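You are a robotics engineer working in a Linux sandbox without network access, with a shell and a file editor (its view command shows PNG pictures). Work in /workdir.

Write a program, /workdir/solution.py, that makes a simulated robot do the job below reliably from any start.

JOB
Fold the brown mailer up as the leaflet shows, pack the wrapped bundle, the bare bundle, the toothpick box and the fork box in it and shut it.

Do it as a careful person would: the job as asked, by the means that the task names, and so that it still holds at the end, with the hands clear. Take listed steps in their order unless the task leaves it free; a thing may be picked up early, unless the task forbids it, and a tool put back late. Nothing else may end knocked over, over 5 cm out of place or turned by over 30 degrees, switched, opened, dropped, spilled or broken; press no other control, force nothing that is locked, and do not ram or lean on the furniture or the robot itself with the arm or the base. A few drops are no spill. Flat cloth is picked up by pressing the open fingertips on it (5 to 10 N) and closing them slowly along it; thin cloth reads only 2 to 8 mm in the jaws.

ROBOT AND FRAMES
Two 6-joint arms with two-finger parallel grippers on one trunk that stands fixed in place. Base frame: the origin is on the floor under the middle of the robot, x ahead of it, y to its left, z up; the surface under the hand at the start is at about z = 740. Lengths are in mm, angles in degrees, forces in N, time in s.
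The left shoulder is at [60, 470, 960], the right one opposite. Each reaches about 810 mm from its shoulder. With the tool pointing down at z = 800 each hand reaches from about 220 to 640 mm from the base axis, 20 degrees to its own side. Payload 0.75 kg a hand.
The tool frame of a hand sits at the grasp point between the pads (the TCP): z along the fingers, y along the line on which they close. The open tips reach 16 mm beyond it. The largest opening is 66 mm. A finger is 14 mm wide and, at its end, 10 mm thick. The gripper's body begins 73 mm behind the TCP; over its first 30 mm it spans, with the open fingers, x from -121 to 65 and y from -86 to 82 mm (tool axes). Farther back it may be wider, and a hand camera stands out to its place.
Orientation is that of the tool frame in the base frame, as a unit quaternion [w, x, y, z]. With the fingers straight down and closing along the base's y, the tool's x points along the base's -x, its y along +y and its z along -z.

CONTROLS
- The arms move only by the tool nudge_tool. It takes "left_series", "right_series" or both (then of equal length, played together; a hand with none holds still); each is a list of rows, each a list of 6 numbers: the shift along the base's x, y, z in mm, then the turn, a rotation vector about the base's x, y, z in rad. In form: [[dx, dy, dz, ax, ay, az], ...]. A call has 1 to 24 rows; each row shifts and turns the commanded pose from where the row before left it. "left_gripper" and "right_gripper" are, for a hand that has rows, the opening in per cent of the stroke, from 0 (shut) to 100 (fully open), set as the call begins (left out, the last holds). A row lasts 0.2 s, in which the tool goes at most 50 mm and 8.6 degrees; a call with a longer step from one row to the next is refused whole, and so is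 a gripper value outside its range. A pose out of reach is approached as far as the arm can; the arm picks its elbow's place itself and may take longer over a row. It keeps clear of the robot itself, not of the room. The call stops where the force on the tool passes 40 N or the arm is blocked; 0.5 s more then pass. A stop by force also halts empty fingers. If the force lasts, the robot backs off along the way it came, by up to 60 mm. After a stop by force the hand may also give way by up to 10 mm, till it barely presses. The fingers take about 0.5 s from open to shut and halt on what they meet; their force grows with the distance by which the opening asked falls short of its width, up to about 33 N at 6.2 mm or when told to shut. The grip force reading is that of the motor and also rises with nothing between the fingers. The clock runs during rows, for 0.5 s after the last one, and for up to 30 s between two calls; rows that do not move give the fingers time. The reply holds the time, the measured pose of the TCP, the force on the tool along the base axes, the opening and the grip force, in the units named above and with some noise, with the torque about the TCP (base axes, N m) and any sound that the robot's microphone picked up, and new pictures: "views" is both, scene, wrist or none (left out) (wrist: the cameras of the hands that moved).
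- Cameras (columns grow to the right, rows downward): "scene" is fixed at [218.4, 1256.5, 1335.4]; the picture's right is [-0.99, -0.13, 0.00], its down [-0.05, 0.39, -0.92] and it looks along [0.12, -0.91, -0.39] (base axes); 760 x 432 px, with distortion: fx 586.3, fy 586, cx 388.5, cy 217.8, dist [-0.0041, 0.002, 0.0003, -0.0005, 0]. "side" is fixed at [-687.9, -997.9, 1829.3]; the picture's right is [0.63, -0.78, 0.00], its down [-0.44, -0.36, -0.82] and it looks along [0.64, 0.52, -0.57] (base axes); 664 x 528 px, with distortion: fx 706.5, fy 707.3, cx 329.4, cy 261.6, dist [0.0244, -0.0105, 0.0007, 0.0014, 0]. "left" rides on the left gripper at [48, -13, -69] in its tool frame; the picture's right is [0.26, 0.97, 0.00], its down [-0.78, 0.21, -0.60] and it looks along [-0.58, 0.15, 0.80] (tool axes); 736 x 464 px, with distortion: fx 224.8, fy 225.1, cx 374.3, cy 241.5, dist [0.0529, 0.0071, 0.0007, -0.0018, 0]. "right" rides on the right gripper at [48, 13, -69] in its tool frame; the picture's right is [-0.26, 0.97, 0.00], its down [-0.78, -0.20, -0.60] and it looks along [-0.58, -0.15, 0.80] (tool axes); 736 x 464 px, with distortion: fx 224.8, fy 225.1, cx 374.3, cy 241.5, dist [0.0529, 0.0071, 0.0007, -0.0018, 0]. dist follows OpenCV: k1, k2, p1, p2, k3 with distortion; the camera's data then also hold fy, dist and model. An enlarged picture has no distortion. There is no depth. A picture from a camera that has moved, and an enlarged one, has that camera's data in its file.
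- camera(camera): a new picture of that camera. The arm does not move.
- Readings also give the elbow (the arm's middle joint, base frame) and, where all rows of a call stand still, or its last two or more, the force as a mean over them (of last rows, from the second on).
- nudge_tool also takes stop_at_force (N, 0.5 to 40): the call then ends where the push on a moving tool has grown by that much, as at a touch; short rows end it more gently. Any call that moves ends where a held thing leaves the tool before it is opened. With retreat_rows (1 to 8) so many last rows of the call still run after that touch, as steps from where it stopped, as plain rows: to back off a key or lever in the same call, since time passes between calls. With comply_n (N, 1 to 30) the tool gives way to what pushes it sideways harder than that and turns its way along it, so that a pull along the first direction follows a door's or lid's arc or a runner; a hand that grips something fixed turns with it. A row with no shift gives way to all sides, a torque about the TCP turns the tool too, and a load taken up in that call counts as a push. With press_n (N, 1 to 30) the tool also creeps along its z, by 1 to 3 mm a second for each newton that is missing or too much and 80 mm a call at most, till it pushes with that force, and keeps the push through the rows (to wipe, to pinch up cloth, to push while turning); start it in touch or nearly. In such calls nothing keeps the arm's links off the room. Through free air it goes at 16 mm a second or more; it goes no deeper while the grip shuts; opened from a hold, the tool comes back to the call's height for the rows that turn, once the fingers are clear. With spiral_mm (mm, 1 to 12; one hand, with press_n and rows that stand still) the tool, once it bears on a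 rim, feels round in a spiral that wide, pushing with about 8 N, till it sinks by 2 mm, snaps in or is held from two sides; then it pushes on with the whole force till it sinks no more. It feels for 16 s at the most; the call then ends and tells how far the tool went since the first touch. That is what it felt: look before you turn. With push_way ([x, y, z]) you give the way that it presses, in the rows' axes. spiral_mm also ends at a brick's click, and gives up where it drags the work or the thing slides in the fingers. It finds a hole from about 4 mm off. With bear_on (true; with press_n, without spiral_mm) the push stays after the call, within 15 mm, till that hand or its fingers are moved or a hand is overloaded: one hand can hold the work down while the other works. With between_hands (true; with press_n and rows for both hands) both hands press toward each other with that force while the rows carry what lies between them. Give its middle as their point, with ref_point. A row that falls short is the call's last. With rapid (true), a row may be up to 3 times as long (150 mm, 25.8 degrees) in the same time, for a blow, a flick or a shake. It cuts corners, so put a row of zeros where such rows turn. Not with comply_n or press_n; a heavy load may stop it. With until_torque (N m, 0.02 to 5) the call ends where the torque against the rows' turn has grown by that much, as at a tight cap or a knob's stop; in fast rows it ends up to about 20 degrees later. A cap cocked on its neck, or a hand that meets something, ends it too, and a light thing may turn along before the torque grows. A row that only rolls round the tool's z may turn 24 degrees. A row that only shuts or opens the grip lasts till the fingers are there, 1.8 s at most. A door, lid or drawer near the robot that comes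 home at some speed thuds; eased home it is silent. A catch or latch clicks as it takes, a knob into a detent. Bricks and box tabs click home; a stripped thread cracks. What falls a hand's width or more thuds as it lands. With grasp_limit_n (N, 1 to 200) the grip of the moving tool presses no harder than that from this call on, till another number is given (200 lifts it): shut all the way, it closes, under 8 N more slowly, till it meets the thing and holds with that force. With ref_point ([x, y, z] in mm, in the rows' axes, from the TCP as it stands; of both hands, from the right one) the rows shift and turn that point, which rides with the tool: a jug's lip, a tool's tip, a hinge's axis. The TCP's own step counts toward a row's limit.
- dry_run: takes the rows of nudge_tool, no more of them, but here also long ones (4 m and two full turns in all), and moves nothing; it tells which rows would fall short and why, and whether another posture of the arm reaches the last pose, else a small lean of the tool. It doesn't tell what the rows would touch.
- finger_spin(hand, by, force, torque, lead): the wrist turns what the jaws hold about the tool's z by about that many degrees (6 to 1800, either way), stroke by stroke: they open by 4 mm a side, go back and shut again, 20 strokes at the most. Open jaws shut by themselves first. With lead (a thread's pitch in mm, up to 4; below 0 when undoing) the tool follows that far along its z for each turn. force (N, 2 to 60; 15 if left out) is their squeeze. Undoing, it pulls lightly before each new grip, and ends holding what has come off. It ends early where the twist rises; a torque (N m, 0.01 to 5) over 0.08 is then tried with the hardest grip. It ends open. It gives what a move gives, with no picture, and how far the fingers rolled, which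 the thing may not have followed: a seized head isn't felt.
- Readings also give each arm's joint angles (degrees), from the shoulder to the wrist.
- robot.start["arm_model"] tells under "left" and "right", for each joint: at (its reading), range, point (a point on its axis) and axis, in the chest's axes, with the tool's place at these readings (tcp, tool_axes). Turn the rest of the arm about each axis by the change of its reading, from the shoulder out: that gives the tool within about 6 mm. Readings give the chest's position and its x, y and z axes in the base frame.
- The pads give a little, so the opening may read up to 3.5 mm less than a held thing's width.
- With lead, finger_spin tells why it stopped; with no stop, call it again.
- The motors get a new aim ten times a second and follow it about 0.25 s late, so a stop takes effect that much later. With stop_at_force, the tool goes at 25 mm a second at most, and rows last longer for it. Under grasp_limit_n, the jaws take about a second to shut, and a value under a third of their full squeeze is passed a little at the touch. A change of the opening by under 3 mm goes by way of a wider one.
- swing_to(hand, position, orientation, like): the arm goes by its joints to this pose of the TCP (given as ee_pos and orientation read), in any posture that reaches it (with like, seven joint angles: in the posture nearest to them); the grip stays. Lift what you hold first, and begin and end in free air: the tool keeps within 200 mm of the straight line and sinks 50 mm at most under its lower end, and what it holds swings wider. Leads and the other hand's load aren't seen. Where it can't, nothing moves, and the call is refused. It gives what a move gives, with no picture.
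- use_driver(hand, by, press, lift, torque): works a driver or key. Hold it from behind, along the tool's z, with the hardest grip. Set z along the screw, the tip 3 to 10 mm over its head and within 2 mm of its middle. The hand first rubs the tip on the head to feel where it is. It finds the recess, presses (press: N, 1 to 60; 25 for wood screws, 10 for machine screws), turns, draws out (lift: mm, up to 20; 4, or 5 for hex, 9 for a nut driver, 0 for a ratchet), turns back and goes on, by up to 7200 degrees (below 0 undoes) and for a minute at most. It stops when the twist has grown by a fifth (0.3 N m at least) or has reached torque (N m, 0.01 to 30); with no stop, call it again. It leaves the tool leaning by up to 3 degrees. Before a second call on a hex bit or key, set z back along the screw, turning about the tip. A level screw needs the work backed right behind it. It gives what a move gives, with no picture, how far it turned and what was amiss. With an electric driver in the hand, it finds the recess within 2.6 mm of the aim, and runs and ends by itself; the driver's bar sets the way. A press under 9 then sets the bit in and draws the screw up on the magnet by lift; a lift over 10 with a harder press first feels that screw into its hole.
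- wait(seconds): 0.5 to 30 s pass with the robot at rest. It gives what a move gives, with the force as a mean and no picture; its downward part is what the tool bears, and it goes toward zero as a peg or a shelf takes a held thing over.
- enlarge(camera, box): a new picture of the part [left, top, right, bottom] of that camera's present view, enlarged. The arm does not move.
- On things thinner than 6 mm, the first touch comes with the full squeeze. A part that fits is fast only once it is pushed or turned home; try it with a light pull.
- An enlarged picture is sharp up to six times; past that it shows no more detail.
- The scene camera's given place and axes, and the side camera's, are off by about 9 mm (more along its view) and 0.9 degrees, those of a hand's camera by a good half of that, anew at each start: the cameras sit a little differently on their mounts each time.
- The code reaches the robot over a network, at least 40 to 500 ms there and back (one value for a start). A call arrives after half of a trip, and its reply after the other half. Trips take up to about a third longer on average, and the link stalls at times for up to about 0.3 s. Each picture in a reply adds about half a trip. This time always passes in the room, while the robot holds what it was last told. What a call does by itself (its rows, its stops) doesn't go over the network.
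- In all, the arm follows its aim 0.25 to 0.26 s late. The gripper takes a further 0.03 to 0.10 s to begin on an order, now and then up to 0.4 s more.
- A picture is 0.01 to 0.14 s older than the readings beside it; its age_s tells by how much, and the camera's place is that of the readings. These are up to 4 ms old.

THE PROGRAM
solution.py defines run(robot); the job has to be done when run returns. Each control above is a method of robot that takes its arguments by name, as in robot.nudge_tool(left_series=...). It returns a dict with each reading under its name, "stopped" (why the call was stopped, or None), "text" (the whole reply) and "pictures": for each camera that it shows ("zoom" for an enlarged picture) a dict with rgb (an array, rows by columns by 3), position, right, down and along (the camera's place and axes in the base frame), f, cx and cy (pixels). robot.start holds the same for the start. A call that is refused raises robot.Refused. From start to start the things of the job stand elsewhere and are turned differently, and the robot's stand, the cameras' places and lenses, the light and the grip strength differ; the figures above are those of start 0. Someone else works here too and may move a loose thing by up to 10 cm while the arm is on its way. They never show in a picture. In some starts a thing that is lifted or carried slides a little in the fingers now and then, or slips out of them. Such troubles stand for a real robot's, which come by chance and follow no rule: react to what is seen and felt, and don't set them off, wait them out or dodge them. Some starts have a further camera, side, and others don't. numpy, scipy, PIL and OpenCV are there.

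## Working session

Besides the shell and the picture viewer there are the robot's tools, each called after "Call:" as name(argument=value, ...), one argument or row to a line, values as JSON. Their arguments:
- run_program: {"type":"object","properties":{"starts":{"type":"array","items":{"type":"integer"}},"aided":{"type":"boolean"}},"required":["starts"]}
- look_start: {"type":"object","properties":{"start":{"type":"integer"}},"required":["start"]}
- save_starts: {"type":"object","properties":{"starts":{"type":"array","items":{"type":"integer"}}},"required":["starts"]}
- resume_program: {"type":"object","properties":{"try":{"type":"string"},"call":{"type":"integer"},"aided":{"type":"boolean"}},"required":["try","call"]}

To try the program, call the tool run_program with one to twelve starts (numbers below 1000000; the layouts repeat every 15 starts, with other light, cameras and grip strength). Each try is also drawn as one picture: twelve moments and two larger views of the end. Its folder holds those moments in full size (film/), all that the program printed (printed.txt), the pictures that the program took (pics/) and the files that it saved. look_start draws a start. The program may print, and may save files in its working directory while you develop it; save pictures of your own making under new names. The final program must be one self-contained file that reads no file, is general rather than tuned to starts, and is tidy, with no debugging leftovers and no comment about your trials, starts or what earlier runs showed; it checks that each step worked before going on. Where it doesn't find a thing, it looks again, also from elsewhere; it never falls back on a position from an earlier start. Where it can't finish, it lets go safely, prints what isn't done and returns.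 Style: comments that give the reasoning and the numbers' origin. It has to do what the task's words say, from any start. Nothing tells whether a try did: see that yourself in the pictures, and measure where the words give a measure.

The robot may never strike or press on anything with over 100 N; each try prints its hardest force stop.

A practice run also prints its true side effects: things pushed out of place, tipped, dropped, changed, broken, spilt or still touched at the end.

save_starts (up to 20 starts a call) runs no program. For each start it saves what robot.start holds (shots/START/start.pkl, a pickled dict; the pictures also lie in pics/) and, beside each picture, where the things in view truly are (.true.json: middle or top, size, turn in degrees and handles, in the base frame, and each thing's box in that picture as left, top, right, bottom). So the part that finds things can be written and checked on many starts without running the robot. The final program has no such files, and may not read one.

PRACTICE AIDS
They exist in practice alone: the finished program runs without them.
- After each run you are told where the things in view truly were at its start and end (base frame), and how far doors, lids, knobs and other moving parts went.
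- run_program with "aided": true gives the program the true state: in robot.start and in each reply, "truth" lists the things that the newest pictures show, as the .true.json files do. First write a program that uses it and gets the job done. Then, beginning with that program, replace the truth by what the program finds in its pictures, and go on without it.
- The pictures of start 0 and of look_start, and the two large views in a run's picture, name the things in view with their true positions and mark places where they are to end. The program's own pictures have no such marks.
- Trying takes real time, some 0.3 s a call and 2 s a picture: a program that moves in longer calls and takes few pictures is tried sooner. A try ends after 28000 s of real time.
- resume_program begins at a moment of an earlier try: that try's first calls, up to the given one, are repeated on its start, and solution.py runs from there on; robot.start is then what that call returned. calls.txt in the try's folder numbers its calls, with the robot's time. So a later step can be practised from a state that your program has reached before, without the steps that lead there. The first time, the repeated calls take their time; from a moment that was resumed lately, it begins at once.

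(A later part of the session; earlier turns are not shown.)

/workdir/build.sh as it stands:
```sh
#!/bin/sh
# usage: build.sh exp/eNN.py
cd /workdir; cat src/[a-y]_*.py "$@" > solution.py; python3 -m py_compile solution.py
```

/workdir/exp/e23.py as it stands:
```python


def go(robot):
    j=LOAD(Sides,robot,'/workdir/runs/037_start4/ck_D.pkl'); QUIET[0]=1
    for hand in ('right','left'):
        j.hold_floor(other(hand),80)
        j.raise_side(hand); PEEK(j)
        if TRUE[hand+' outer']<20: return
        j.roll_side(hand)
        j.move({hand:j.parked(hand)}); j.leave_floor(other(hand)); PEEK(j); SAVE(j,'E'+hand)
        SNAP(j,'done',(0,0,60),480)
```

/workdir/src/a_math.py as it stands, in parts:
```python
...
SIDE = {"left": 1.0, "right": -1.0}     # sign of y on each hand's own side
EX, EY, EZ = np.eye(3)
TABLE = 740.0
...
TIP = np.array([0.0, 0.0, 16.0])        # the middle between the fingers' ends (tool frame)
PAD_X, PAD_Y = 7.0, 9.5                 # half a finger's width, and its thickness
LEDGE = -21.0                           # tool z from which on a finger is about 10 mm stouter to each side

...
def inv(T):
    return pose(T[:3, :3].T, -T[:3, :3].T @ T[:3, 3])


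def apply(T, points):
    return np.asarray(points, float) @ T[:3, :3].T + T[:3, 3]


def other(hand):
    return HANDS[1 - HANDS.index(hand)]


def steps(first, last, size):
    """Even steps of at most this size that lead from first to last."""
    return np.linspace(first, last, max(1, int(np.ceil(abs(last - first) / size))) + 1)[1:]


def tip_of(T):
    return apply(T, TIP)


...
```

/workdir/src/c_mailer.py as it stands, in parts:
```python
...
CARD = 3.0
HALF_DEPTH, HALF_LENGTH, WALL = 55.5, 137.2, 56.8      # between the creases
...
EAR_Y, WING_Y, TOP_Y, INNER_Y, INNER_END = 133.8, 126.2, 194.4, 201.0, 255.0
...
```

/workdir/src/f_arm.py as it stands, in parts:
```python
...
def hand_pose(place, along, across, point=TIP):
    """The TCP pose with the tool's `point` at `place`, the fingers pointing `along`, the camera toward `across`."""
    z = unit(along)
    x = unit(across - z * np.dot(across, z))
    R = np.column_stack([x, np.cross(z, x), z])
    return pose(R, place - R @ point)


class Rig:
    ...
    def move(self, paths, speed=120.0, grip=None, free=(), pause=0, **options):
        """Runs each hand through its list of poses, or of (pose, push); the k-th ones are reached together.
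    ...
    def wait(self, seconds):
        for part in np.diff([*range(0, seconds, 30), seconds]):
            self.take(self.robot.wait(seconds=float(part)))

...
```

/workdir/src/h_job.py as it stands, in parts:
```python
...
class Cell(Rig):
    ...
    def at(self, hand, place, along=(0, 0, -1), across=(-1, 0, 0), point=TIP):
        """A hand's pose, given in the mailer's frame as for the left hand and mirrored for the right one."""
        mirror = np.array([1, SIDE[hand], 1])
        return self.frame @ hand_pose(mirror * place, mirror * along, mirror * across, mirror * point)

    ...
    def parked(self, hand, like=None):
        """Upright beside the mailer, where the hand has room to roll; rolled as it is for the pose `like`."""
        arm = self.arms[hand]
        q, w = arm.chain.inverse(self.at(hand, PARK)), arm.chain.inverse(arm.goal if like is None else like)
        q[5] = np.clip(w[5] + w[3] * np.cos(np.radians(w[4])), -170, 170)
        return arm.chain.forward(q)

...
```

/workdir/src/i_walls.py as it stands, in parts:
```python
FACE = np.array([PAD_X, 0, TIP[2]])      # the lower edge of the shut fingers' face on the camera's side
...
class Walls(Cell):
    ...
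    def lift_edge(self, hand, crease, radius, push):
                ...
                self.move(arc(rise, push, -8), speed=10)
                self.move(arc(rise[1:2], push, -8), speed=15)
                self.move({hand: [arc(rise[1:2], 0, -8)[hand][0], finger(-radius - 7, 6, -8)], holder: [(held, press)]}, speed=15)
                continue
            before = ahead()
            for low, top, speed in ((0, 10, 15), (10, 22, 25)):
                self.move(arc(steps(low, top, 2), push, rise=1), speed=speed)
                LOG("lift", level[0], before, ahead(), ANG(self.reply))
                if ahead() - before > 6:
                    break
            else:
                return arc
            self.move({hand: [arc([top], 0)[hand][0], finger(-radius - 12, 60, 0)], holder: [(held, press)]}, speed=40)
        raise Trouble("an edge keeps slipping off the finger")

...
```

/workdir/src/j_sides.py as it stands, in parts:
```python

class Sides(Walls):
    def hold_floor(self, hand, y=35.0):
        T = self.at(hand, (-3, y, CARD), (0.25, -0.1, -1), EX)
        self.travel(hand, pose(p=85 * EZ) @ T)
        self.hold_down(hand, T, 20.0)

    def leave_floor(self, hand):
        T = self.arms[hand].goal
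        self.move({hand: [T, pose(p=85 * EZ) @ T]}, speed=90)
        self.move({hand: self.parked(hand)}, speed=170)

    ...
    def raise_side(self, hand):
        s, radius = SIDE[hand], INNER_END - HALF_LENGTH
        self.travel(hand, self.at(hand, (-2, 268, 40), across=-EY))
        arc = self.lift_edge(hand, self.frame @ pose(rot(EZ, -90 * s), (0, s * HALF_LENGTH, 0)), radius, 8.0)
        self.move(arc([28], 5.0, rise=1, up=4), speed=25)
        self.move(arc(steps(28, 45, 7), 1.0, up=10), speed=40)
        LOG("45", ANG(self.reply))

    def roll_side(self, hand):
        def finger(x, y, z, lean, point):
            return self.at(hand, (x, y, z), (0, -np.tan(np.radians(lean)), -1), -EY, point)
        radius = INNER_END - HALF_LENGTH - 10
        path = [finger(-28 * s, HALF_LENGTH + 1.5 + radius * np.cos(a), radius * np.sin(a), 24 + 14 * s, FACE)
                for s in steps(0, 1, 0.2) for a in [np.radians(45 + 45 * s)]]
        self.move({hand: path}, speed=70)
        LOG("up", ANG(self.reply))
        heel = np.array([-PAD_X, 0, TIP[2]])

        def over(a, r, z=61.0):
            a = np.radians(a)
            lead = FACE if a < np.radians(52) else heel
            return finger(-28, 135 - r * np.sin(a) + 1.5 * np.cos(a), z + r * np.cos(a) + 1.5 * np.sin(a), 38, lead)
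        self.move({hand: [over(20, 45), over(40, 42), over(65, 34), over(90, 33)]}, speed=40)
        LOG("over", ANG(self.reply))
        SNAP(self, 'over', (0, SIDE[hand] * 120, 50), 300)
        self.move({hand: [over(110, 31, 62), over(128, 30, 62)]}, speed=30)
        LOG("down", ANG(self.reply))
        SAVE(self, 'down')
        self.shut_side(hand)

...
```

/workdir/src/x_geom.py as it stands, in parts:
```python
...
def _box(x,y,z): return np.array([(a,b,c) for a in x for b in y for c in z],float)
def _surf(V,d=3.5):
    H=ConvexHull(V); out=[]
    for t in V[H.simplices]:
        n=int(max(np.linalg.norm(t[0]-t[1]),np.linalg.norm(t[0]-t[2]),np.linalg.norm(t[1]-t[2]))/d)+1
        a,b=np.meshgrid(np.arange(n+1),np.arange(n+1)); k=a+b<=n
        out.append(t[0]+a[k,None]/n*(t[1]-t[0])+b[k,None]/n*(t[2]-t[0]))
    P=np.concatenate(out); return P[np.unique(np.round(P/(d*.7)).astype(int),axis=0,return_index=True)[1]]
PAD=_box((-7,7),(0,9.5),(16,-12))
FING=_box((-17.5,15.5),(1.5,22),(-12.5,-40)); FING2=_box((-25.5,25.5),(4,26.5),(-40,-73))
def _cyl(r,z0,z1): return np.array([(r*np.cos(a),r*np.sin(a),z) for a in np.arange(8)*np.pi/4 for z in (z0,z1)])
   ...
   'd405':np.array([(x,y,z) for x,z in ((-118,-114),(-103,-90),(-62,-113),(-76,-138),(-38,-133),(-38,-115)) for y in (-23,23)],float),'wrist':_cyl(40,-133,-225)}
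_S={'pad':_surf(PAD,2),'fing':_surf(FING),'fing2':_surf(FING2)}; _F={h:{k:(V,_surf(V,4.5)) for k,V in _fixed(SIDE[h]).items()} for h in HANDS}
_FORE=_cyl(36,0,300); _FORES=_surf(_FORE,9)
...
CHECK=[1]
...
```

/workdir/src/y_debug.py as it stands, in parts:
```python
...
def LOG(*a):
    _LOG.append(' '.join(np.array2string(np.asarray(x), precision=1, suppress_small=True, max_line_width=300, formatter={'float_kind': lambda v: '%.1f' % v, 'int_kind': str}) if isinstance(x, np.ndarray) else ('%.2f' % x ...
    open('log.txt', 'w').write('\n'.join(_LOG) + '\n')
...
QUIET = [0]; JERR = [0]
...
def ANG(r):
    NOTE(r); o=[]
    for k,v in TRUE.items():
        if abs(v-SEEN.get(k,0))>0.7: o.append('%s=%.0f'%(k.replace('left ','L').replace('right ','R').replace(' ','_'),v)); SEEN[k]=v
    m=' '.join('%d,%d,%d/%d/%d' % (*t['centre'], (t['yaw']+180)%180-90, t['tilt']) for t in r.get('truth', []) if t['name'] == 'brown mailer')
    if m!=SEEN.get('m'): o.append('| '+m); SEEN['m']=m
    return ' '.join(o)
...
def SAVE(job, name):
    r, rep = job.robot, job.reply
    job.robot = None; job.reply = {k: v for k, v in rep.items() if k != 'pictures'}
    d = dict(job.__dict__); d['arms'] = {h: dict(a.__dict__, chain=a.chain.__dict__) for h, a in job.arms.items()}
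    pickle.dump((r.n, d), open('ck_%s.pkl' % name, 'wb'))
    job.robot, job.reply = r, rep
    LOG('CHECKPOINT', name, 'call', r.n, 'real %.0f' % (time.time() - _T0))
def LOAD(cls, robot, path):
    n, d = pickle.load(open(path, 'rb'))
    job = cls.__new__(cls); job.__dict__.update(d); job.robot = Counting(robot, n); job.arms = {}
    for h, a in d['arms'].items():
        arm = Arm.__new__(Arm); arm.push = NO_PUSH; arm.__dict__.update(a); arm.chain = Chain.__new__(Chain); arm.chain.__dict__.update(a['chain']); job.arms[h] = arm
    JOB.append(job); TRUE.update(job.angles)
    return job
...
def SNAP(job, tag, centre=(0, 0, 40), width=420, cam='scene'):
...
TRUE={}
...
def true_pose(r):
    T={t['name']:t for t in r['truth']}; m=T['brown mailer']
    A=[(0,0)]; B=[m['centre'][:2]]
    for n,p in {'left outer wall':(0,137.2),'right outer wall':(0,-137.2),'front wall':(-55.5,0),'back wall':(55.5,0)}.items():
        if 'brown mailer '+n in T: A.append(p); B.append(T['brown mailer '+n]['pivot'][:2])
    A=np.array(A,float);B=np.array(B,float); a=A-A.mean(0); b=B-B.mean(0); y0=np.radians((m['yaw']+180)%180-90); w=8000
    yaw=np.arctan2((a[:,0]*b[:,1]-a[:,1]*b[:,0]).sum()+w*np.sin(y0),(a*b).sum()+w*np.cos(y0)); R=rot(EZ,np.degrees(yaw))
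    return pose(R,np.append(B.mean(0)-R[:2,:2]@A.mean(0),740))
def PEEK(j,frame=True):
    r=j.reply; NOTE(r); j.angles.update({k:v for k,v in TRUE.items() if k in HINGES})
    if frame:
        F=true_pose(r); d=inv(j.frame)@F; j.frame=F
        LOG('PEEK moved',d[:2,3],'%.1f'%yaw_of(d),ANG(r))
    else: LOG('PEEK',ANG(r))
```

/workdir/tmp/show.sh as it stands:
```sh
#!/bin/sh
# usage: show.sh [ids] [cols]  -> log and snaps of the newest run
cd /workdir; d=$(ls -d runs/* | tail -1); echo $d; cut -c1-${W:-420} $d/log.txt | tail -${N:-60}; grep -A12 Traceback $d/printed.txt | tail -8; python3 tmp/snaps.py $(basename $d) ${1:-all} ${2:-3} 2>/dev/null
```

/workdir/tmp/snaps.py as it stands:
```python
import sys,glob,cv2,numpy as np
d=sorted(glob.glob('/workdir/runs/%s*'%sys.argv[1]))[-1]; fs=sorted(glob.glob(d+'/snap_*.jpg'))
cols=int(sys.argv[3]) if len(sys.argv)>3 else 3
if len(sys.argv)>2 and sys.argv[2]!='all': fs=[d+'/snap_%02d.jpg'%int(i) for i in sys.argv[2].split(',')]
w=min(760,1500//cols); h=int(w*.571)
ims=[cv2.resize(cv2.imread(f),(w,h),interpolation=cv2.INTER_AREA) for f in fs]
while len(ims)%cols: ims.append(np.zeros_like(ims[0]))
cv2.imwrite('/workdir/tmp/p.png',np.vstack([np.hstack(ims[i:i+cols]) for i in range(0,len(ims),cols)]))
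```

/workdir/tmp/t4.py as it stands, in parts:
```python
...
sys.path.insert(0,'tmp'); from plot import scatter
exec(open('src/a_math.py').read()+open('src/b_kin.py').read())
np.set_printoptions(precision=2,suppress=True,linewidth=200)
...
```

```bash
cd /workdir && cat > exp/e24.py <<'E'


def go(robot):
    j=LOAD(Sides,robot,'/workdir/runs/007_start4/ck_survey.pkl'); QUIET[0]=1; CHECK[0]=0
    h='left'; A=j.arms[h]
    def P(y,z,across): return hand_pose(np.array((490,y,TABLE+z)),-EZ,np.array(across,float))
    edge=None; D={}
    for name,across in (('y',(-1,0,0)),('-x',(0,1,0)),('+x',(0,-1,0))):
        j.move({h:[P(640,120,across)]},grip={h:0},free=[h])
        j.move({h:[P(640,-8,across)]},free=[h])
        if edge is None:
            for y in np.arange(634,500,-6.):
                j.move({h:P(y,-8,across)},speed=40)
                if tip_of(A.pose)[1]-y>5: break
            edge=tip_of(A.pose)[1]-9.5; LOG('edge',edge)
        j.move({h:[P(edge+45,-8,across),P(edge+45,-66,across)]},free=[h])
        rows=[]
        for d in np.arange(66,3,-2.):
            y=edge+8+0.3*d
            j.move({h:[P(y+14,-d,across),P(y,-d,across),(P(y-3,-d,across),-5*EY)]},speed=40)
            rows.append(apply(inv(A.pose),(490,edge,TABLE)))
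        LOG(name,' '.join('%.0f:%.1f'%(r[2],r[0] if 'x' in name else r[1]) for r in rows))
        j.move({h:[P(edge+45,0,across),P(edge+45,120,across)]})
E
./build.sh exp/e24.py
```

```text
(no output)
```

Call:
resume_program(
  try="007_start4",
  call=6,
)

```text
start 4: the program ran to its end; ended at 263 s after 112 calls; force stops 0; side effects: none; picture: runs/053_start4/film.png
truly, at the start (base frame, mm): brown mailer middle [379.0, 57.0, 741.0], turned -99.0 degrees; wrapped bundle middle [453.0, 365.0, 750.0], turned -85.0 degrees; brown mailer inside top [383.0, 56.0, 743.0], turned -99.0 degrees; bare bundle middle [526.0, -305.0, 750.0], turned -96.0 degrees; toothpick box middle [355.0, 471.0, 750.0], turned -35.0 degrees; fork box middle [414.0, -402.0, 750.0], turned -6.0 degrees; brown mailer right wall top middle [347.0, -138.0, 741.0], turned to 0.0 degrees (shut 90.0, open 0.0); brown mailer right inner wall middle [342.0, -169.0, 741.0], turned to 0.0 degrees (shut 90.0, open 0.0); brown mailer right outer wall middle [352.0, -107.0, 741.0], turned to 0.0 degrees (shut 90.0, open 0.0); brown mailer left front ear middle [323.0, 226.0, 741.0], turned to -0.0 degrees (shut 90.0, open 0.0); brown mailer left outer wall middle [406.0, 221.0, 741.0], turned to 0.0 degrees (shut 90.0, open 0.0); brown mailer right front ear middle [272.0, -86.0, 741.0], turned to -0.0 degrees (shut 90.0, open 0.0); brown mailer left wall top middle [411.0, 252.0, 741.0], turned to 0.0 degrees (shut 90.0, open 0.0); brown mailer left inner wall middle [416.0, 283.0, 741.0], turned to 0.0 degrees (shut 90.0, open 0.0); brown mailer right back ear middle [435.0, -113.0, 741.0], turned to 0.0 degrees (shut 90.0, open 0.0); brown mailer left back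 ear middle [486.0, 200.0, 741.0], turned to 0.0 degrees (shut 90.0, open 0.0)
truly, at the end (base frame, mm): brown mailer middle [379.0, 57.0, 741.0], turned -99.0 degrees; wrapped bundle middle [453.0, 365.0, 750.0], turned -85.0 degrees; brown mailer inside top [383.0, 56.0, 743.0], turned -99.0 degrees; bare bundle middle [526.0, -305.0, 750.0], turned -96.0 degrees; toothpick box middle [355.0, 471.0, 750.0], turned -35.0 degrees; fork box middle [414.0, -402.0, 750.0], turned -6.0 degrees; brown mailer right outer wall middle [352.0, -107.0, 741.0], turned to 0.0 degrees (shut 90.0, open 0.0); brown mailer right front ear middle [272.0, -86.0, 741.0], turned to -0.0 degrees (shut 90.0, open 0.0); brown mailer right wall top middle [347.0, -138.0, 741.0], turned to 0.0 degrees (shut 90.0, open 0.0); brown mailer right inner wall middle [342.0, -169.0, 741.0], turned to 0.0 degrees (shut 90.0, open 0.0); brown mailer right back ear middle [435.0, -113.0, 741.0], turned to 0.0 degrees (shut 90.0, open 0.0); brown mailer front wall middle [296.0, 70.0, 741.0], turned to -0.0 degrees (shut 90.0, open 0.0); brown mailer back wall middle [462.0, 43.0, 741.0], turned to -0.0 degrees (shut 90.0, open 0.0); brown mailer right lid wing middle [520.0, -115.0, 741.0], turned to 0.0 degrees (shut 90.0, open 0.0); brown mailer lid middle [543.0, 30.0, 741.0], turned to -0.0 degrees (shut 90.0, open 0.0); brown mailer left front ear middle [323.0, 226.0, 741.0], turned to -0.0 degrees (shut 90.0, open 0.0)
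truly, parts that move: brown mailer right wall top turns from 90 (shut) to 0 (open) degrees: 0 at the start, 0 to 0 on the way, 0 at the end; brown mailer right inner wall turns from 90 (shut) to 0 (open) degrees: 0 at the start, 0 to 0 on the way, 0 at the end; brown mailer right outer wall turns from 90 (shut) to 0 (open) degrees: 0 at the start, 0 to 0 on the way, 0 at the end; brown mailer left front ear turns from 90 (shut) to 0 (open) degrees: -0 at the start, -0 to -0 on the way, -0 at the end; brown mailer left outer wall turns from 90 (shut) to 0 (open) degrees: 0 at the start, 0 to 0 on the way, 0 at the end; brown mailer right front ear turns from 90 (shut) to 0 (open) degrees: -0 at the start, -0 to -0 on the way, -0 at the end; brown mailer left wall top turns from 90 (shut) to 0 (open) degrees: 0 at the start, 0 to 0 on the way, 0 at the end; brown mailer left inner wall turns from 90 (shut) to 0 (open) degrees: 0 at the start, 0 to 0 on the way, 0 at the end
```

```bash
cd /workdir && W=700 tmp/show.sh all 3
```

```text
runs/053_start4
edge 622.76
y -50:-25.3 -48:-25.4 -46:-25.2 -44:-23.3 -42:-23.4 -40:-23.2 -38:-23.3 -36:-23.3 -33:-23.2 -31:-23.2 -30:-23.2 -28:-23.2 -25:-23.1 -22:-23.2 -21:-23.4 -19:-15.5 -18:-15.4 -15:-15.4 -14:-15.3 -12:-9.6 -10:-9.6 -8:-9.4 -6:-9.7 -4:-9.5 -2:-9.6 0:-9.3 3:-9.5 5:-9.5 7:-9.4 9:-9.5 10:-9.6 12:-9.4
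-x -51:-26.4 -49:-26.5 -47:-26.6 -45:-26.5 -44:-18.6 -41:-18.6 -40:-18.6 -37:-18.6 -35:-18.5 -33:-18.3 -31:-18.7 -29:-18.5 -27:-18.6 -24:-18.5 -22:-18.5 -21:-18.5 -20:-8.9 -18:-8.6 -16:-8.4 -14:-8.6 -12:-7.9 -9:-7.6 -7:-7.7 -5:-7.8 -3:-7.7 -1:-7.8 1:-7.8 3:-7.5 5:-7.7 7:-7.7 9:-7.5 11:-7.7
+x -50:26.3 -48:26.4 -46:26.3 -45:26.5 -42:15.0 -41:14.8 -39:14.8 -36:14.9 -34:14.6 -32:14.5 -30:14.6 -28:14.6 -26:14.6 -24:14.6 -21:14.5 -20:8.7 -19:8.7 -17:8.4 -15:8.5 -13:7.8 -10:7.9 -8:7.9 -6:7.8 -4:7.7 -2:7.7 -0:7.6 2:7.6 4:7.7 6:7.6 8:7.6 10:7.6 12:7.4
```

```bash
cd /workdir && python3 - <<'E'
s=open('src/j_sides.py').read()
a=s.index('        def over(a, r, z=61.0):')
s=s[:a]+'''        def over(a, r, push, z=61.0):
            a = np.radians(a)
            lead = FACE if a < np.radians(52) else heel
            way = self.frame[:3, :3] @ (0, -SIDE[hand] * np.cos(a), -np.sin(a))
            return finger(-24, 135 - r * np.sin(a) + 1.5 * np.cos(a), z + r * np.cos(a) + 1.5 * np.sin(a), 38, lead), push * way
        self.move({hand: [over(20, 45, 0), over(40, 42, 2), over(65, 34, 4), over(90, 29, 6)]}, speed=40)
        LOG("over", apply(inv(true_pose(self.reply)), apply(self.arms[hand].pose, heel)), ANG(self.reply))
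        self.move({hand: [over(110, 26, 8, 63), over(125, 25, 9, 64), over(140, 25, 10, 64)]}, speed=30)
        LOG("down", apply(inv(true_pose(self.reply)), apply(self.arms[hand].pose, heel)), ANG(self.reply))
        SAVE(self, 'down')
        self.shut_side(hand)

    def shut_side(self, hand):
        def finger(x, y, z, lean, point):
            return self.at(hand, (x, y, z), (0, -np.tan(np.radians(lean)), -1), -EY, point)
        crook = np.array([-PAD_X, 0, LEDGE])
        held = self.arms[other(hand)].goal
        self.clicks = 0
        for lean, pull, press in ((38, 10, 16), (26, 10, 20), (14, 10, 24), (4, 11, 26), (-3, 12, 28), (-3, 12, 28), (-3, 14, 30), (-3, 14, 30), (-3, 14, 30)):
            T = finger(-22, 130 + max(lean, 0) / 10, 61.5 + max(lean, 0) / 10, lean, crook)
            force = T[:3, :3] @ (-pull, 0, press)
            self.move({hand: (T, force), other(hand): (held, -20 * EZ - 0.5 * force * (1, 1, 0))}, speed=25)
            self.wait(4)
            LOG(lean, apply(inv(true_pose(self.reply)), apply(self.arms[hand].pose, crook)), np.round(self.arms[hand].force), ANG(self.reply))
            if self.clicks >= 2:
                break
        SNAP(self, 'shut', (0, SIDE[hand] * 120, 50), 300)
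        self.move({hand: [T, finger(-25, 122, 75, 3, crook), finger(-35, 135, 125, 3, crook)], other(hand): (held, -20 * EZ)}, speed=60)
'''
open('src/j_sides.py','w').write(s)
s=open('src/a_math.py').read()
s=s.replace("LEDGE = -21.0 ","LEDGE = -20.5 ")
open('src/a_math.py','w').write(s)
s=open('src/x_geom.py').read()
s=s.replace("PAD=_box((-7,7),(0,9.5),(16,-12))","PAD=_box((-7,7),(0,9.5),(16,-13)); FING0=_box((-7.8,7.8),(1.5,15.4),(-13,-20.5))")
s=s.replace("FING=_box((-17.5,15.5),(1.5,22),(-12.5,-40)); FING2=_box((-25.5,25.5),(4,26.5),(-40,-73))","FING=_box((-17.8,14),(1.5,23.3),(-20.5,-44)); FING2=_box((-25.7,25.7),(4,25.3),(-44,-73))")
s=s.replace("'fing':_surf(FING),","'fing':np.concatenate([_surf(FING),_surf(FING0)]),")
open('src/x_geom.py','w').write(s)
E
./build.sh exp/e23.py
```

```text
(no output)
```

Call:
resume_program(
  try="037_start4",
  call=99,
  aided=true,
)

```text
start 4: the program ran to its end; ended at 524 s after 44 calls; force stops 1, the hardest at 40 N; side effects: sample box is still touched; sample box right inner is still touched; picture: runs/054_start4/film.png
truly, at the start (base frame, mm): brown mailer middle [379.0, 57.0, 741.0], turned -99.0 degrees; wrapped bundle middle [453.0, 365.0, 750.0], turned -85.0 degrees; brown mailer inside top [383.0, 56.0, 743.0], turned -99.0 degrees; bare bundle middle [526.0, -305.0, 750.0], turned -96.0 degrees; toothpick box middle [355.0, 471.0, 750.0], turned -35.0 degrees; fork box middle [414.0, -402.0, 750.0], turned -6.0 degrees; brown mailer right wall top middle [347.0, -138.0, 741.0], turned to 0.0 degrees (shut 90.0, open 0.0); brown mailer right inner wall middle [342.0, -169.0, 741.0], turned to 0.0 degrees (shut 90.0, open 0.0); brown mailer right outer wall middle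 [352.0, -107.0, 741.0], turned to 0.0 degrees (shut 90.0, open 0.0); brown mailer left front ear middle [323.0, 226.0, 741.0], turned to -0.0 degrees (shut 90.0, open 0.0); brown mailer left outer wall middle [406.0, 221.0, 741.0], turned to 0.0 degrees (shut 90.0, open 0.0); brown mailer right front ear middle [272.0, -86.0, 741.0], turned to -0.0 degrees (shut 90.0, open 0.0); brown mailer left wall top middle [411.0, 252.0, 741.0], turned to 0.0 degrees (shut 90.0, open 0.0); brown mailer left inner wall middle [416.0, 283.0, 741.0], turned to 0.0 degrees (shut 90.0, open 0.0); brown mailer right back ear middle [435.0, -113.0, 741.0], turned to 0.0 degrees (shut 90.0, open 0.0); brown mailer left back ear middle [486.0, 200.0, 741.0], turned to 0.0 degrees (shut 90.0, open 0.0)
truly, at the end (base frame, mm): brown mailer middle [361.0, 54.0, 741.0], turned -85.0 degrees; wrapped bundle middle [453.0, 365.0, 750.0], turned -85.0 degrees; brown mailer inside top [365.0, 54.0, 743.0], turned -85.0 degrees; bare bundle middle [526.0, -305.0, 750.0], turned -96.0 degrees; toothpick box middle [355.0, 471.0, 750.0], turned -35.0 degrees; fork box middle [414.0, -402.0, 750.0], turned -6.0 degrees; brown mailer right front ear middle [337.0, -83.0, 772.0], turned to 89.3 degrees (shut 90.0, open 0.0); brown mailer right inner wall middle [372.0, -71.0, 774.0], turned to 103.5 degrees (shut 90.0, open 0.0); brown mailer right outer wall middle [373.0, -83.0, 770.0], turned to 89.2 degrees (shut 90.0, open 0.0); brown mailer right wall top middle [373.0, -80.0, 800.0], turned to 64.3 degrees (shut 90.0, open 0.0); brown mailer left front ear middle [312.0, 188.0, 772.0], turned to 80.2 degrees (shut 90.0, open 0.0); brown mailer left back ear middle [384.0, 195.0, 772.0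], turned to 79.1 degrees (shut 90.0, open 0.0); brown mailer right back ear middle [408.0, -76.0, 772.0], turned to 89.3 degrees (shut 90.0, open 0.0); brown mailer left outer wall middle [345.0, 219.0, 742.0], turned to 0.3 degrees (shut 90.0, open 0.0); brown mailer front wall middle [301.0, 48.0, 770.0], turned to 81.3 degrees (shut 90.0, open 0.0); brown mailer back wall middle [420.0, 59.0, 770.0], turned to 81.4 degrees (shut 90.0, open 0.0)
truly, parts that move: brown mailer right wall top turns from 90 (shut) to 0 (open) degrees: 0 at the start, 0 to 65.7 on the way, 64.3 at the end; brown mailer right inner wall turns from 90 (shut) to 0 (open) degrees: 0 at the start, 0 to 113.3 on the way, 103.5 at the end; brown mailer right outer wall turns from 90 (shut) to 0 (open) degrees: 0 at the start, 0 to 90.4 on the way, 89.2 at the end; brown mailer left front ear turns from 90 (shut) to 0 (open) degrees: -0 at the start, -0 to 80.3 on the way, 80.2 at the end; brown mailer left outer wall turns from 90 (shut) to 0 (open) degrees: 0 at the start, 0 to 0.4 on the way, 0.3 at the end; brown mailer right front ear turns from 90 (shut) to 0 (open) degrees: -0 at the start, -0 to 101.1 on the way, 89.3 at the end; brown mailer left wall top turns from 90 (shut) to 0 (open) degrees: 0 at the start, 0 to 0 on the way, -0 at the end; brown mailer left inner wall turns from 90 (shut) to 0 (open) degrees: 0 at the start, 0 to 0 on the way, -0 at the end
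```

```bash
cd /workdir && tmp/show.sh all 2
```

```text
runs/054_start4
lift -0.08 1.84 4.66 front=73 back=73 lid=1 tuck=-1 Lfront_ear=80 Lback_ear=79 Rfront_ear=80 Rback_ear=81 Router=1 Rtop=12 Rinner=11 | 361,58,741/4/0
lift -0.08 1.84 7.92 Router=14 Rtop=13 | 361,57,741/4/0
lift -0.14 2.18 4.81 Router=2 Rtop=11 | 362,58,741/4/0
lift -0.14 2.18 7.93 Router=15 Rtop=12
45 Router=34 Rtop=11 Rinner=10
PEEK moved [1.0 1.3] 0.5 
up Rfront_ear=86 Rback_ear=86 Router=81 Rtop=8 Rinner=7
over [-24.2 -105.7 64.0] Rfront_ear=101 Rback_ear=101 Router=90 Rtop=65 Rinner=23 | 361,58,741/4/0
down [-23.6 -115.9 50.4] Rfront_ear=89 Rback_ear=89 Router=88 Rtop=45 Rinner=89
CHECKPOINT down call 129 real 82
38 [-28.6 -129.2 67.0] [-6.0 -1.0 18.0] Rtop=37 Rinner=102 | 361,57,741/5/0
26 [-29.7 -125.3 67.8] [-5.0 5.0 20.0] front=75 back=75 Router=89 Rinner=107
14 [-31.0 -120.8 65.9] [-3.0 11.0 21.0] front=77 back=77 Rtop=44 Rinner=108
4 [-31.4 -119.9 63.3] [-7.0 14.0 21.0] front=79 back=79 Rtop=52 Rinner=110 | 361,56,741/5/0
-3 [-31.1 -119.5 61.2] [-6.0 19.0 21.0] front=81 back=81 Rtop=61 | 360,55,741/5/0
-3 [-31.3 -119.5 60.7] [-5.0 20.0 20.0] Rtop=66 Rinner=105
  #142 t=523.8 L [-5.9 78.1 4.8] err [-2.6 -0.6 1.8] F [0 1 2] R [-31.2 -116.5 24.6] err [-9.2 8.4 -0.1] F [3 6 0] STOPPED stopped in row 1 (right hand): the force on the tool passed its limit at 40 N (the readings are from after the stop); the commanded pose is now the measured one Rtop=65 Rinner=103 | 361,54,741/5/0
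TROUBLE stopped in row 1 (right hand): the force on the tool passed its limit at 40 N (the readings are from after the stop); the commanded pose is now the measured one
SNAP 1 trouble  L [0.0 0.0 0.0] op0.2 R [0.0 0.0 0.0] op0.1
```

```bash
cd /workdir && python3 - <<'E'
s=open('src/j_sides.py').read()
a=s.index('        self.move({hand: [over(110, 26')
s=s[:a]+'''        self.move({hand: [over(80, 20, 3, 62), over(90, 7, 3, 61)]}, speed=30)
        for push in (14, 20, 26, 26, 26):
            self.move({hand: over(90, 7, push, 59)}, speed=30)
            self.wait(4)
            LOG("press", push, apply(inv(true_pose(self.reply)), apply(self.arms[hand].pose, heel)), np.round(self.arms[hand].force), ANG(self.reply))
        SNAP(self, 'press', (0, SIDE[hand] * 120, 50), 300)
        self.move({hand: [over(90, 7, 4, 59), over(90, 26, 6, 60)]}, speed=30)
        LOG("out", apply(inv(true_pose(self.reply)), apply(self.arms[hand].pose, heel)), ANG(self.reply))
'''+s[a:]
s=s.replace("(-3, 12, 28), (-3, 12, 28), (-3, 14, 30), (-3, 14, 30), (-3, 14, 30))","(-3, 12, 26), (-7, 12, 26), (-11, 12, 26), (-14, 12, 26), (-17, 12, 26))")
open('src/j_sides.py','w').write(s)
E
cat > exp/e23.py <<'E'


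def go(robot):
    j=LOAD(Sides,robot,'/workdir/runs/037_start4/ck_D.pkl'); QUIET[0]=1
    for hand in ('right','left'):
        j.hold_floor(other(hand),80)
        j.raise_side(hand); PEEK(j); SAVE(j,'45'+hand)
        if TRUE[hand+' outer']<20: return
        j.roll_side(hand)
        j.move({hand:j.parked(hand)}); j.leave_floor(other(hand)); PEEK(j); SAVE(j,'E'+hand)
        SNAP(j,'done',(0,0,60),480)
        if j.clicks<2: return
E
sed -i 's/if ahead() - before > 6:/if ahead() - before > (5 if top == 10 else 10):/' src/i_walls.py
./build.sh exp/e23.py
```

```text
(no output)
```

Call:
resume_program(
  try="037_start4",
  call=99,
  aided=true,
)

```text
start 4: the program ran to its end; ended at 516 s after 42 calls; force stops 1, the hardest at 40 N; side effects: sample box is still touched; sample box right inner is still touched; picture: runs/055_start4/film.png
truly, at the start (base frame, mm): brown mailer middle [379.0, 57.0, 741.0], turned -99.0 degrees; wrapped bundle middle [453.0, 365.0, 750.0], turned -85.0 degrees; brown mailer inside top [383.0, 56.0, 743.0], turned -99.0 degrees; bare bundle middle [526.0, -305.0, 750.0], turned -96.0 degrees; toothpick box middle [355.0, 471.0, 750.0], turned -35.0 degrees; fork box middle [414.0, -402.0, 750.0], turned -6.0 degrees; brown mailer right wall top middle [347.0, -138.0, 741.0], turned to 0.0 degrees (shut 90.0, open 0.0); brown mailer right inner wall middle [342.0, -169.0, 741.0], turned to 0.0 degrees (shut 90.0, open 0.0); brown mailer right outer wall middle [352.0, -107.0, 741.0], turned to 0.0 degrees (shut 90.0, open 0.0); brown mailer left front ear middle [323.0, 226.0, 741.0], turned to -0.0 degrees (shut 90.0, open 0.0); brown mailer left outer wall middle [406.0, 221.0, 741.0],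 turned to 0.0 degrees (shut 90.0, open 0.0); brown mailer right front ear middle [272.0, -86.0, 741.0], turned to -0.0 degrees (shut 90.0, open 0.0); brown mailer left wall top middle [411.0, 252.0, 741.0], turned to 0.0 degrees (shut 90.0, open 0.0); brown mailer left inner wall middle [416.0, 283.0, 741.0], turned to 0.0 degrees (shut 90.0, open 0.0); brown mailer right back ear middle [435.0, -113.0, 741.0], turned to 0.0 degrees (shut 90.0, open 0.0); brown mailer left back ear middle [486.0, 200.0, 741.0], turned to 0.0 degrees (shut 90.0, open 0.0)
truly, at the end (base frame, mm): brown mailer middle [360.0, 58.0, 741.0], turned -85.0 degrees; wrapped bundle middle [453.0, 365.0, 750.0], turned -85.0 degrees; brown mailer inside top [364.0, 58.0, 743.0], turned -85.0 degrees; bare bundle middle [526.0, -305.0, 750.0], turned -96.0 degrees; toothpick box middle [355.0, 471.0, 750.0], turned -35.0 degrees; fork box middle [414.0, -402.0, 750.0], turned -6.0 degrees; brown mailer right inner wall middle [369.0, -47.0, 796.0], turned to 28.5 degrees (shut 90.0, open 0.0); brown mailer right wall top middle [371.0, -77.0, 800.0], turned to 72.4 degrees (shut 90.0, open 0.0); brown mailer right front ear middle [334.0, -77.0, 773.0], turned to 92.8 degrees (shut 90.0, open 0.0); brown mailer right outer wall middle [371.0, -80.0, 770.0], turned to 87.9 degrees (shut 90.0, open 0.0); brown mailer left front ear middle [312.0, 193.0, 773.0], turned to 80.2 degrees (shut 90.0, open 0.0); brown mailer left back ear middle [387.0, 199.0, 773.0], turned to 79.2 degrees (shut 90.0, open 0.0); brown mailer right back ear middle [408.0, -71.0, 773.0], turned to 93.6 degrees (shut 90.0, open 0.0); brown mailer left outer wall middle [347.0, 224.0, 742.0], turned to 0.3 degrees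 (shut 90.0, open 0.0); brown mailer front wall middle [300.0, 53.0, 769.0], turned to 78.7 degrees (shut 90.0, open 0.0); brown mailer back wall middle [422.0, 63.0, 770.0], turned to 78.2 degrees (shut 90.0, open 0.0)
truly, parts that move: brown mailer right wall top turns from 90 (shut) to 0 (open) degrees: 0 at the start, 0 to 76.9 on the way, 72.4 at the end; brown mailer right inner wall turns from 90 (shut) to 0 (open) degrees: 0 at the start, 0 to 33.4 on the way, 28.5 at the end; brown mailer right outer wall turns from 90 (shut) to 0 (open) degrees: 0 at the start, 0 to 91.1 on the way, 87.9 at the end; brown mailer left front ear turns from 90 (shut) to 0 (open) degrees: -0 at the start, -0 to 80.3 on the way, 80.2 at the end; brown mailer left outer wall turns from 90 (shut) to 0 (open) degrees: 0 at the start, 0 to 0.4 on the way, 0.3 at the end; brown mailer right front ear turns from 90 (shut) to 0 (open) degrees: -0 at the start, -0 to 146.6 on the way, 92.8 at the end; brown mailer left wall top turns from 90 (shut) to 0 (open) degrees: 0 at the start, 0 to 0 on the way, -0 at the end; brown mailer left inner wall turns from 90 (shut) to 0 (open) degrees: 0 at the start, 0 to 0 on the way, -0 at the end
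```

```bash
cd /workdir && tmp/show.sh all 2
```

```text
runs/055_start4
lift -0.11 2.86 5.19 front=73 back=73 lid=1 tuck=-1 Lfront_ear=80 Lback_ear=79 Rfront_ear=80 Rback_ear=81 Router=2 Rtop=10 Rinner=10 | 361,58,741/4/0
lift -0.11 2.86 7.80 Router=14 Rtop=12 Rinner=11
45 Router=33 Rtop=11 Rinner=10
PEEK moved [0.1 2.2] 0.5 
CHECKPOINT 45right call 119 real 55
up Rfront_ear=86 Rback_ear=86 Router=81 Rtop=8 Rinner=7
over [-23.9 -106.6 64.4] Rfront_ear=99 Rback_ear=99 Router=90 Rtop=66 Rinner=21
press 14 [-24.4 -129.9 64.4] [-1.0 -0.0 16.0] Rfront_ear=81 Rback_ear=81 Router=67 Rtop=76 Rinner=24
press 20 [-24.3 -130.5 63.6] [4.0 3.0 23.0] front=74 back=74 Router=66 Rtop=74 Rinner=29
press 26 [-24.5 -132.0 63.1] [4.0 4.0 30.0] front=74 Router=65 Rtop=72 Rinner=32 | 360,58,741/4/0
press 26 [-24.5 -133.0 63.1] [4.0 3.0 31.0] front=75 back=75 Router=64 Rinner=33
press 26 [-24.7 -133.4 62.8] [4.0 0.0 32.0] Router=63
SNAP 1 press  L [-0.5 0.3 1.0] op0.2 R [-0.9 -5.4 2.2] op0.1
out [-24.3 -113.3 60.8] front=79 back=79 Rfront_ear=123 Rback_ear=123 Router=82 Rtop=73 Rinner=28
down [-24.6 -110.9 59.2] front=80 back=80 Rfront_ear=129 Rback_ear=129 Router=85
CHECKPOINT down call 135 real 102
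38 [-20.4 -126.3 84.8] [-4.0 -3.0 30.0] front=86 Rfront_ear=144 Rback_ear=144 Router=90 Rtop=71 Rinner=30
26 [-22.7 -119.8 88.4] [-4.0 3.0 36.0] front=89 Rfront_ear=147 Rback_ear=147 Router=91 Rtop=69 Rinner=33
  #140 t=515.6 L [-3.0 78.0 4.5] err [-0.6 0.1 1.5] F [-2 2 5] R [-21.9 -97.9 60.9] err [0.1 17.9 31.7] F [0 -1 2] STOPPED stopped in row 12 (right hand): the force on the tool passed its limit at 40 N (the readings are from after the stop); the commanded pose is now the measured one front=80 back=80 Rfront_ear=104 Rback_ear=99 Router=88 Rtop=72 Rinner=29 | 360,58,741/5/0
TROUBLE stopped in row 12 (right hand): the force on the tool passed its limit at 40 N (the readings are from after the stop); the commanded pose is now the measured one
SNAP 2 trouble front=79 back=78 Rfront_ear=93 Rback_ear=94 L [0.0 0.0 0.0] op0.2 R [0.0 0.0 0.0] op0.1
```

```bash
cd /workdir && python3 - <<'E'
s=open('src/j_sides.py').read()
a=s.index('    def roll_side(self, hand):')
s=s[:a]+'''    def side_finger(self, hand, y, z, lean, point, x=-22.0):
        """The shut fingers at a side wall, the camera inward and the wrist leaning outward."""
        return self.at(hand, (x, y, z), (0, -np.tan(np.radians(lean)), -1), -EY, point)

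    def on_inner_wall(self, hand, angle, radius, push, z=64.0):
        """Pushes the inner wall, turned in by this angle from upright, at that far from its crease."""
        c, s = np.cos(np.radians(angle)), np.sin(np.radians(angle))
        T = self.side_finger(hand, 135 - radius * s + CARD / 2 * c, z + radius * c + CARD / 2 * s, 38, FACE if angle < 52 else HEEL)
        return T, push * self.frame[:3, :3] @ (0, -SIDE[hand] * c, -s)

    def roll_side(self, hand):
        radius = INNER_END - HALF_LENGTH - 10
        self.move({hand: [self.side_finger(hand, HALF_LENGTH + 1.5 + radius * np.cos(a), radius * np.sin(a), 24 + 14 * s, FACE, -22 * s)
                          for s in steps(0, 1, 0.2) for a in [np.radians(45 + 45 * s)]]}, speed=70)
        LOG("up", ANG(self.reply))
        self.move({hand: [self.on_inner_wall(hand, *step, z=61) for step in ((20, 45, 0), (40, 42, 2), (65, 34, 4), (90, 29, 6))]}, speed=40)
        LOG("over", ANG(self.reply))
        self.move({hand: [self.on_inner_wall(hand, *step) for step in ((110, 26, 8), (125, 25, 9), (140, 25, 10))]}, speed=30)
        LOG("down", ANG(self.reply))
        SAVE(self, 'down' + hand)
        self.shut_side(hand)

    def lean_on(self, paths, **options):
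        """A move under a heavy push. The joints' friction can lift the reading to the robot's 40 N stop."""
        for _ in range(3):
            try:
                return self.move(paths, **options)
            except Halt:
                pass

    def shut_side(self, hand):
        held = self.arms[other(hand)].goal
        self.clicks = 0
        for attempt in range(4):
            for lean in (38, 30, 23, 17, 12, 7, 2, -2, -6, -9, -12, -14, -16) + (-16,) * 8:
                T = self.side_finger(hand, np.interp(lean, (0, 38), (123, 133)), np.interp(lean, (-16, 38), (58, 66)), lean, CROOK)
                force = self.frame[:3, :3] @ (0, SIDE[hand] * np.interp(lean, (10, 38), (15, 0)), -np.interp(lean, (0, 38), (28, 20)))
                self.lean_on({hand: (T, force), other(hand): (held, -20 * EZ - 0.6 * force * (1, 1, 0))}, speed=20)
                self.wait(4)
                crook = apply(inv(self.frame) @ self.arms[hand].pose, CROOK)
                LOG(lean, apply(inv(true_pose(self.reply)), apply(self.arms[hand].pose, CROOK)), np.round(self.arms[hand].force).astype(int), ANG(self.reply))
                if self.clicks >= 2 or crook[2] < 52:
                    break
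            self.lean_on({hand: (T, force / 3), other(hand): (held, -20 * EZ)}, speed=20)
            if self.clicks >= 2:
                break
            self.lean_on({hand: [(self.side_finger(hand, 124, 74, 5, CROOK), force * (0.5, 0.5, 0)), self.on_inner_wall(hand, 145, 25, 9)]}, speed=30)
            LOG("again", ANG(self.reply))
        self.move({hand: [self.side_finger(hand, 120, 66, -6, CROOK), self.side_finger(hand, 120, 80, 3, CROOK), self.side_finger(hand, 135, 125, 3, CROOK, -35)]}, speed=60)
'''
s=s.replace("\n\nclass Sides","\n\nHEEL = np.array([-PAD_X, 0, TIP[2]])\nCROOK = np.array([-PAD_X, 0, LEDGE])\n\n\nclass Sides",1)
open('src/j_sides.py','w').write(s)
E
cat > exp/e23.py <<'E'


def go(robot):
    j=LOAD(Sides,robot,'/workdir/runs/055_start4/ck_45right.pkl'); QUIET[0]=1; ANG(robot.start)
    for hand in ('right','left'):
        if hand=='left':
            j.hold_floor(other(hand),80)
            j.raise_side(hand); PEEK(j); SAVE(j,'45'+hand)
        if TRUE[hand+' outer']<20: return
        j.roll_side(hand)
        j.move({hand:j.parked(hand)}); j.leave_floor(other(hand)); PEEK(j); SAVE(j,'E'+hand)
        SNAP(j,'done',(0,0,60),480)
        if j.clicks<2: return
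E
./build.sh exp/e23.py
```

```text
(no output)
```

Call:
resume_program(
  try="055_start4",
  call=119,
  aided=true,
)

```text
start 4: the program ran to its end; ended at 699 s after 77 calls; force stops 0; side effects: none; picture: runs/056_start4/film.png
truly, at the start (base frame, mm): brown mailer middle [379.0, 57.0, 741.0], turned -99.0 degrees; wrapped bundle middle [453.0, 365.0, 750.0], turned -85.0 degrees; brown mailer inside top [383.0, 56.0, 743.0], turned -99.0 degrees; bare bundle middle [526.0, -305.0, 750.0], turned -96.0 degrees; toothpick box middle [355.0, 471.0, 750.0], turned -35.0 degrees; fork box middle [414.0, -402.0, 750.0], turned -6.0 degrees; brown mailer right wall top middle [347.0, -138.0, 741.0], turned to 0.0 degrees (shut 90.0, open 0.0); brown mailer right inner wall middle [342.0, -169.0, 741.0], turned to 0.0 degrees (shut 90.0, open 0.0); brown mailer right outer wall middle [352.0, -107.0, 741.0], turned to 0.0 degrees (shut 90.0, open 0.0); brown mailer left front ear middle [323.0, 226.0, 741.0], turned to -0.0 degrees (shut 90.0, open 0.0); brown mailer left outer wall middle [406.0, 221.0, 741.0], turned to 0.0 degrees (shut 90.0, open 0.0); brown mailer right front ear middle [272.0, -86.0, 741.0], turned to -0.0 degrees (shut 90.0, open 0.0); brown mailer left wall top middle [411.0, 252.0, 741.0], turned to 0.0 degrees (shut 90.0, open 0.0); brown mailer left inner wall middle [416.0, 283.0, 741.0], turned to 0.0 degrees (shut 90.0, open 0.0); brown mailer right back ear middle [435.0, -113.0, 741.0], turned to 0.0 degrees (shut 90.0, open 0.0); brown mailer left back ear middle [486.0, 200.0, 741.0], turned to 0.0 degrees (shut 90.0, open 0.0)
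truly, at the end (base frame, mm): brown mailer middle [362.0, 58.0, 741.0], turned -86.0 degrees; wrapped bundle middle [522.0, 399.0, 750.0], turned -84.0 degrees; brown mailer inside top [366.0, 58.0, 743.0], turned -86.0 degrees; bare bundle middle [526.0, -305.0, 750.0], turned -96.0 degrees; toothpick box middle [355.0, 471.0, 750.0], turned -35.0 degrees; fork box middle [414.0, -402.0, 750.0], turned -6.0 degrees; brown mailer left wall top middle [353.0, 192.0, 799.0], turned to 84.5 degrees (shut 90.0, open 0.0); brown mailer right wall top middle [371.0, -76.0, 799.0], turned to 79.0 degrees (shut 90.0, open 0.0); brown mailer right lid wing middle [438.0, -84.0, 853.0], turned to 0.2 degrees (shut 90.0, open 0.0); brown mailer left lid wing middle [418.0, 209.0, 853.0], turned to 0.1 degrees (shut 90.0, open 0.0); brown mailer left front ear middle [319.0, 190.0, 771.0], turned to 89.4 degrees (shut 90.0, open 0.0); brown mailer right front ear middle [338.0, -78.0, 771.0], turned to 89.4 degrees (shut 90.0, open 0.0); brown mailer left outer wall middle [353.0, 195.0, 770.0], turned to 89.5 degrees (shut 90.0, open 0.0); brown mailer right outer wall middle [372.0, -79.0, 770.0], turned to 89.6 degrees (shut 90.0, open 0.0); brown mailer left inner wall middle [353.0, 188.0, 771.0], turned to 94.7 degrees (shut 90.0, open 0.0); brown mailer right inner wall middle [371.0, -72.0, 772.0], turned to 100.1 degrees (shut 90.0, open 0.0)
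truly, parts that move: brown mailer right wall top turns from 90 (shut) to 0 (open) degrees: 0 at the start, 0 to 80.4 on the way, 79 at the end; brown mailer right inner wall turns from 90 (shut) to 0 (open) degrees: 0 at the start, 0 to 111.3 on the way, 100.1 at the end; brown mailer right outer wall turns from 90 (shut) to 0 (open) degrees: 0 at the start, 0 to 89.9 on the way, 89.6 at the end; brown mailer left front ear turns from 90 (shut) to 0 (open) degrees: -0 at the start, -0 to 89.6 on the way, 89.4 at the end; brown mailer left outer wall turns from 90 (shut) to 0 (open) degrees: 0 at the start, 0 to 89.8 on the way, 89.5 at the end; brown mailer right front ear turns from 90 (shut) to 0 (open) degrees: -0 at the start, -0 to 100.3 on the way, 89.4 at the end; brown mailer left wall top turns from 90 (shut) to 0 (open) degrees: 0 at the start, -0.1 to 92.4 on the way, 84.5 at the end; brown mailer left inner wall turns from 90 (shut) to 0 (open) degrees: 0 at the start, 0 to 109.2 on the way, 94.7 at the end
```

```bash
cd /workdir && N=90 W=250 tmp/show.sh all 2
```

```text
runs/056_start4
up Rfront_ear=86 Rback_ear=86 Router=81 Rtop=8 Rinner=7
over Rfront_ear=100 Rback_ear=100 Router=90 Rtop=65 Rinner=21 | 361,59,741/5/0
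down Rfront_ear=89 Rback_ear=89 Router=88 Rtop=44 Rinner=90
CHECKPOINT downright call 122 real 62
38 [-29.0 -129.4 66.5] [-5 -1 20] Rtop=38 Rinner=102 | 361,58,741/5/0
30 [-28.6 -127.8 66.6] [-6 4 21] front=75 back=75 Router=89 Rtop=39 Rinner=107
23 [-29.3 -126.7 65.6] [-6 7 22] front=77 back=77 Rtop=44 Rinner=109
17 [-28.6 -127.3 63.7] [-7 9 23] front=79 back=79 Rtop=52 Rinner=110 | 360,58,741/5/0
12 [-28.4 -127.2 62.3] [-8 9 24] front=81 back=81 Rtop=61 Rinner=107
7 [-28.3 -126.8 61.4] [-9 9 25] front=82 back=82 Rfront_ear=89 Rback_ear=89 Rtop=68 Rinner=105
2 [-28.0 -126.2 60.9] [-10 6 27] Router=90 Rtop=70 Rinner=107
  SOUND #138 heard: click, click
-2 [-27.6 -125.6 59.7] [-10 6 26] front=83 back=83 Rtop=80 Rinner=100
PEEK moved [0.3 -1.1] 0.7 Rtop=79 | 361,57,741/5/0
CHECKPOINT Eright call 143 real 157
SNAP 1 done  L [-0.8 -3.4 -1.0] op0.2 R [0.2 -1.1 -0.3] op0.1
lift -0.12 -0.41 2.41 Ltop=12 Linner=12 | 362,56,741/4/0
lift -0.12 -0.41 6.11 Louter=14 Ltop=13
45 Louter=35 Ltop=11 Linner=10
PEEK moved [1.2 -1.1] -0.7 
CHECKPOINT 45left call 165 real 230
up Lfront_ear=88 Louter=84 Ltop=8 Linner=7
over Lfront_ear=89 Lback_ear=89 Louter=89 Ltop=79 Linner=12
down Louter=88 Ltop=86 Linner=58
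CHECKPOINT downleft call 168 real 242
  NEAR shut_side:lean_on:984 #169 L rail/left wing 5@5/6
38 [-24.1 134.2 63.5] [-4 4 22] Ltop=91 Linner=53
  NEAR shut_side:lean_on:984 #171 L rail/left wing 5@7/18
30 [-24.0 132.1 62.7] [4 -9 7] Ltop=92 Linner=58
  NEAR shut_side:lean_on:984 #173 L rail/left wing 5@7/18
23 [-23.4 131.0 61.7] [-1 -5 23] Louter=89 Linner=65
  NEAR shut_side:lean_on:984 #175 L rail/left wing 6@5/13
17 [-24.1 130.0 61.1] [-2 -8 22] Linner=71
12 [-24.3 129.4 60.5] [-3 -11 22] Ltop=82 Linner=85
7 [-23.9 127.5 60.1] [-4 -12 22] Ltop=77 Linner=92 | 361,56,741/4/0
2 [-24.6 124.6 59.6] [-3 -12 21] Ltop=75 Linner=96 | 361,57,741/4/0
-2 [-24.5 123.0 59.2] [-5 -12 23] Ltop=73 Linner=100
-6 [-24.2 122.8 59.0] [-5 -11 22] Louter=90 Ltop=70 Linner=106
-9 [-24.9 122.8 58.7] [-4 -12 22] Linner=109
  NEAR shut_side:lean_on:984 #189 L rail/lid 6@3/4
  SOUND #189 heard: click, click
-12 [-25.1 121.9 56.4] [-4 -12 20] Ltop=85 Linner=95
PEEK moved [0.1 1.7] -0.4 front=84 back=84 Ltop=84 | 362,58,741/4/0
CHECKPOINT Eleft call 195 real 360
SNAP 2 done  L [-2.2 1.5 -0.7] op0.2 R [0.3 0.4 -0.7] op0.1
```

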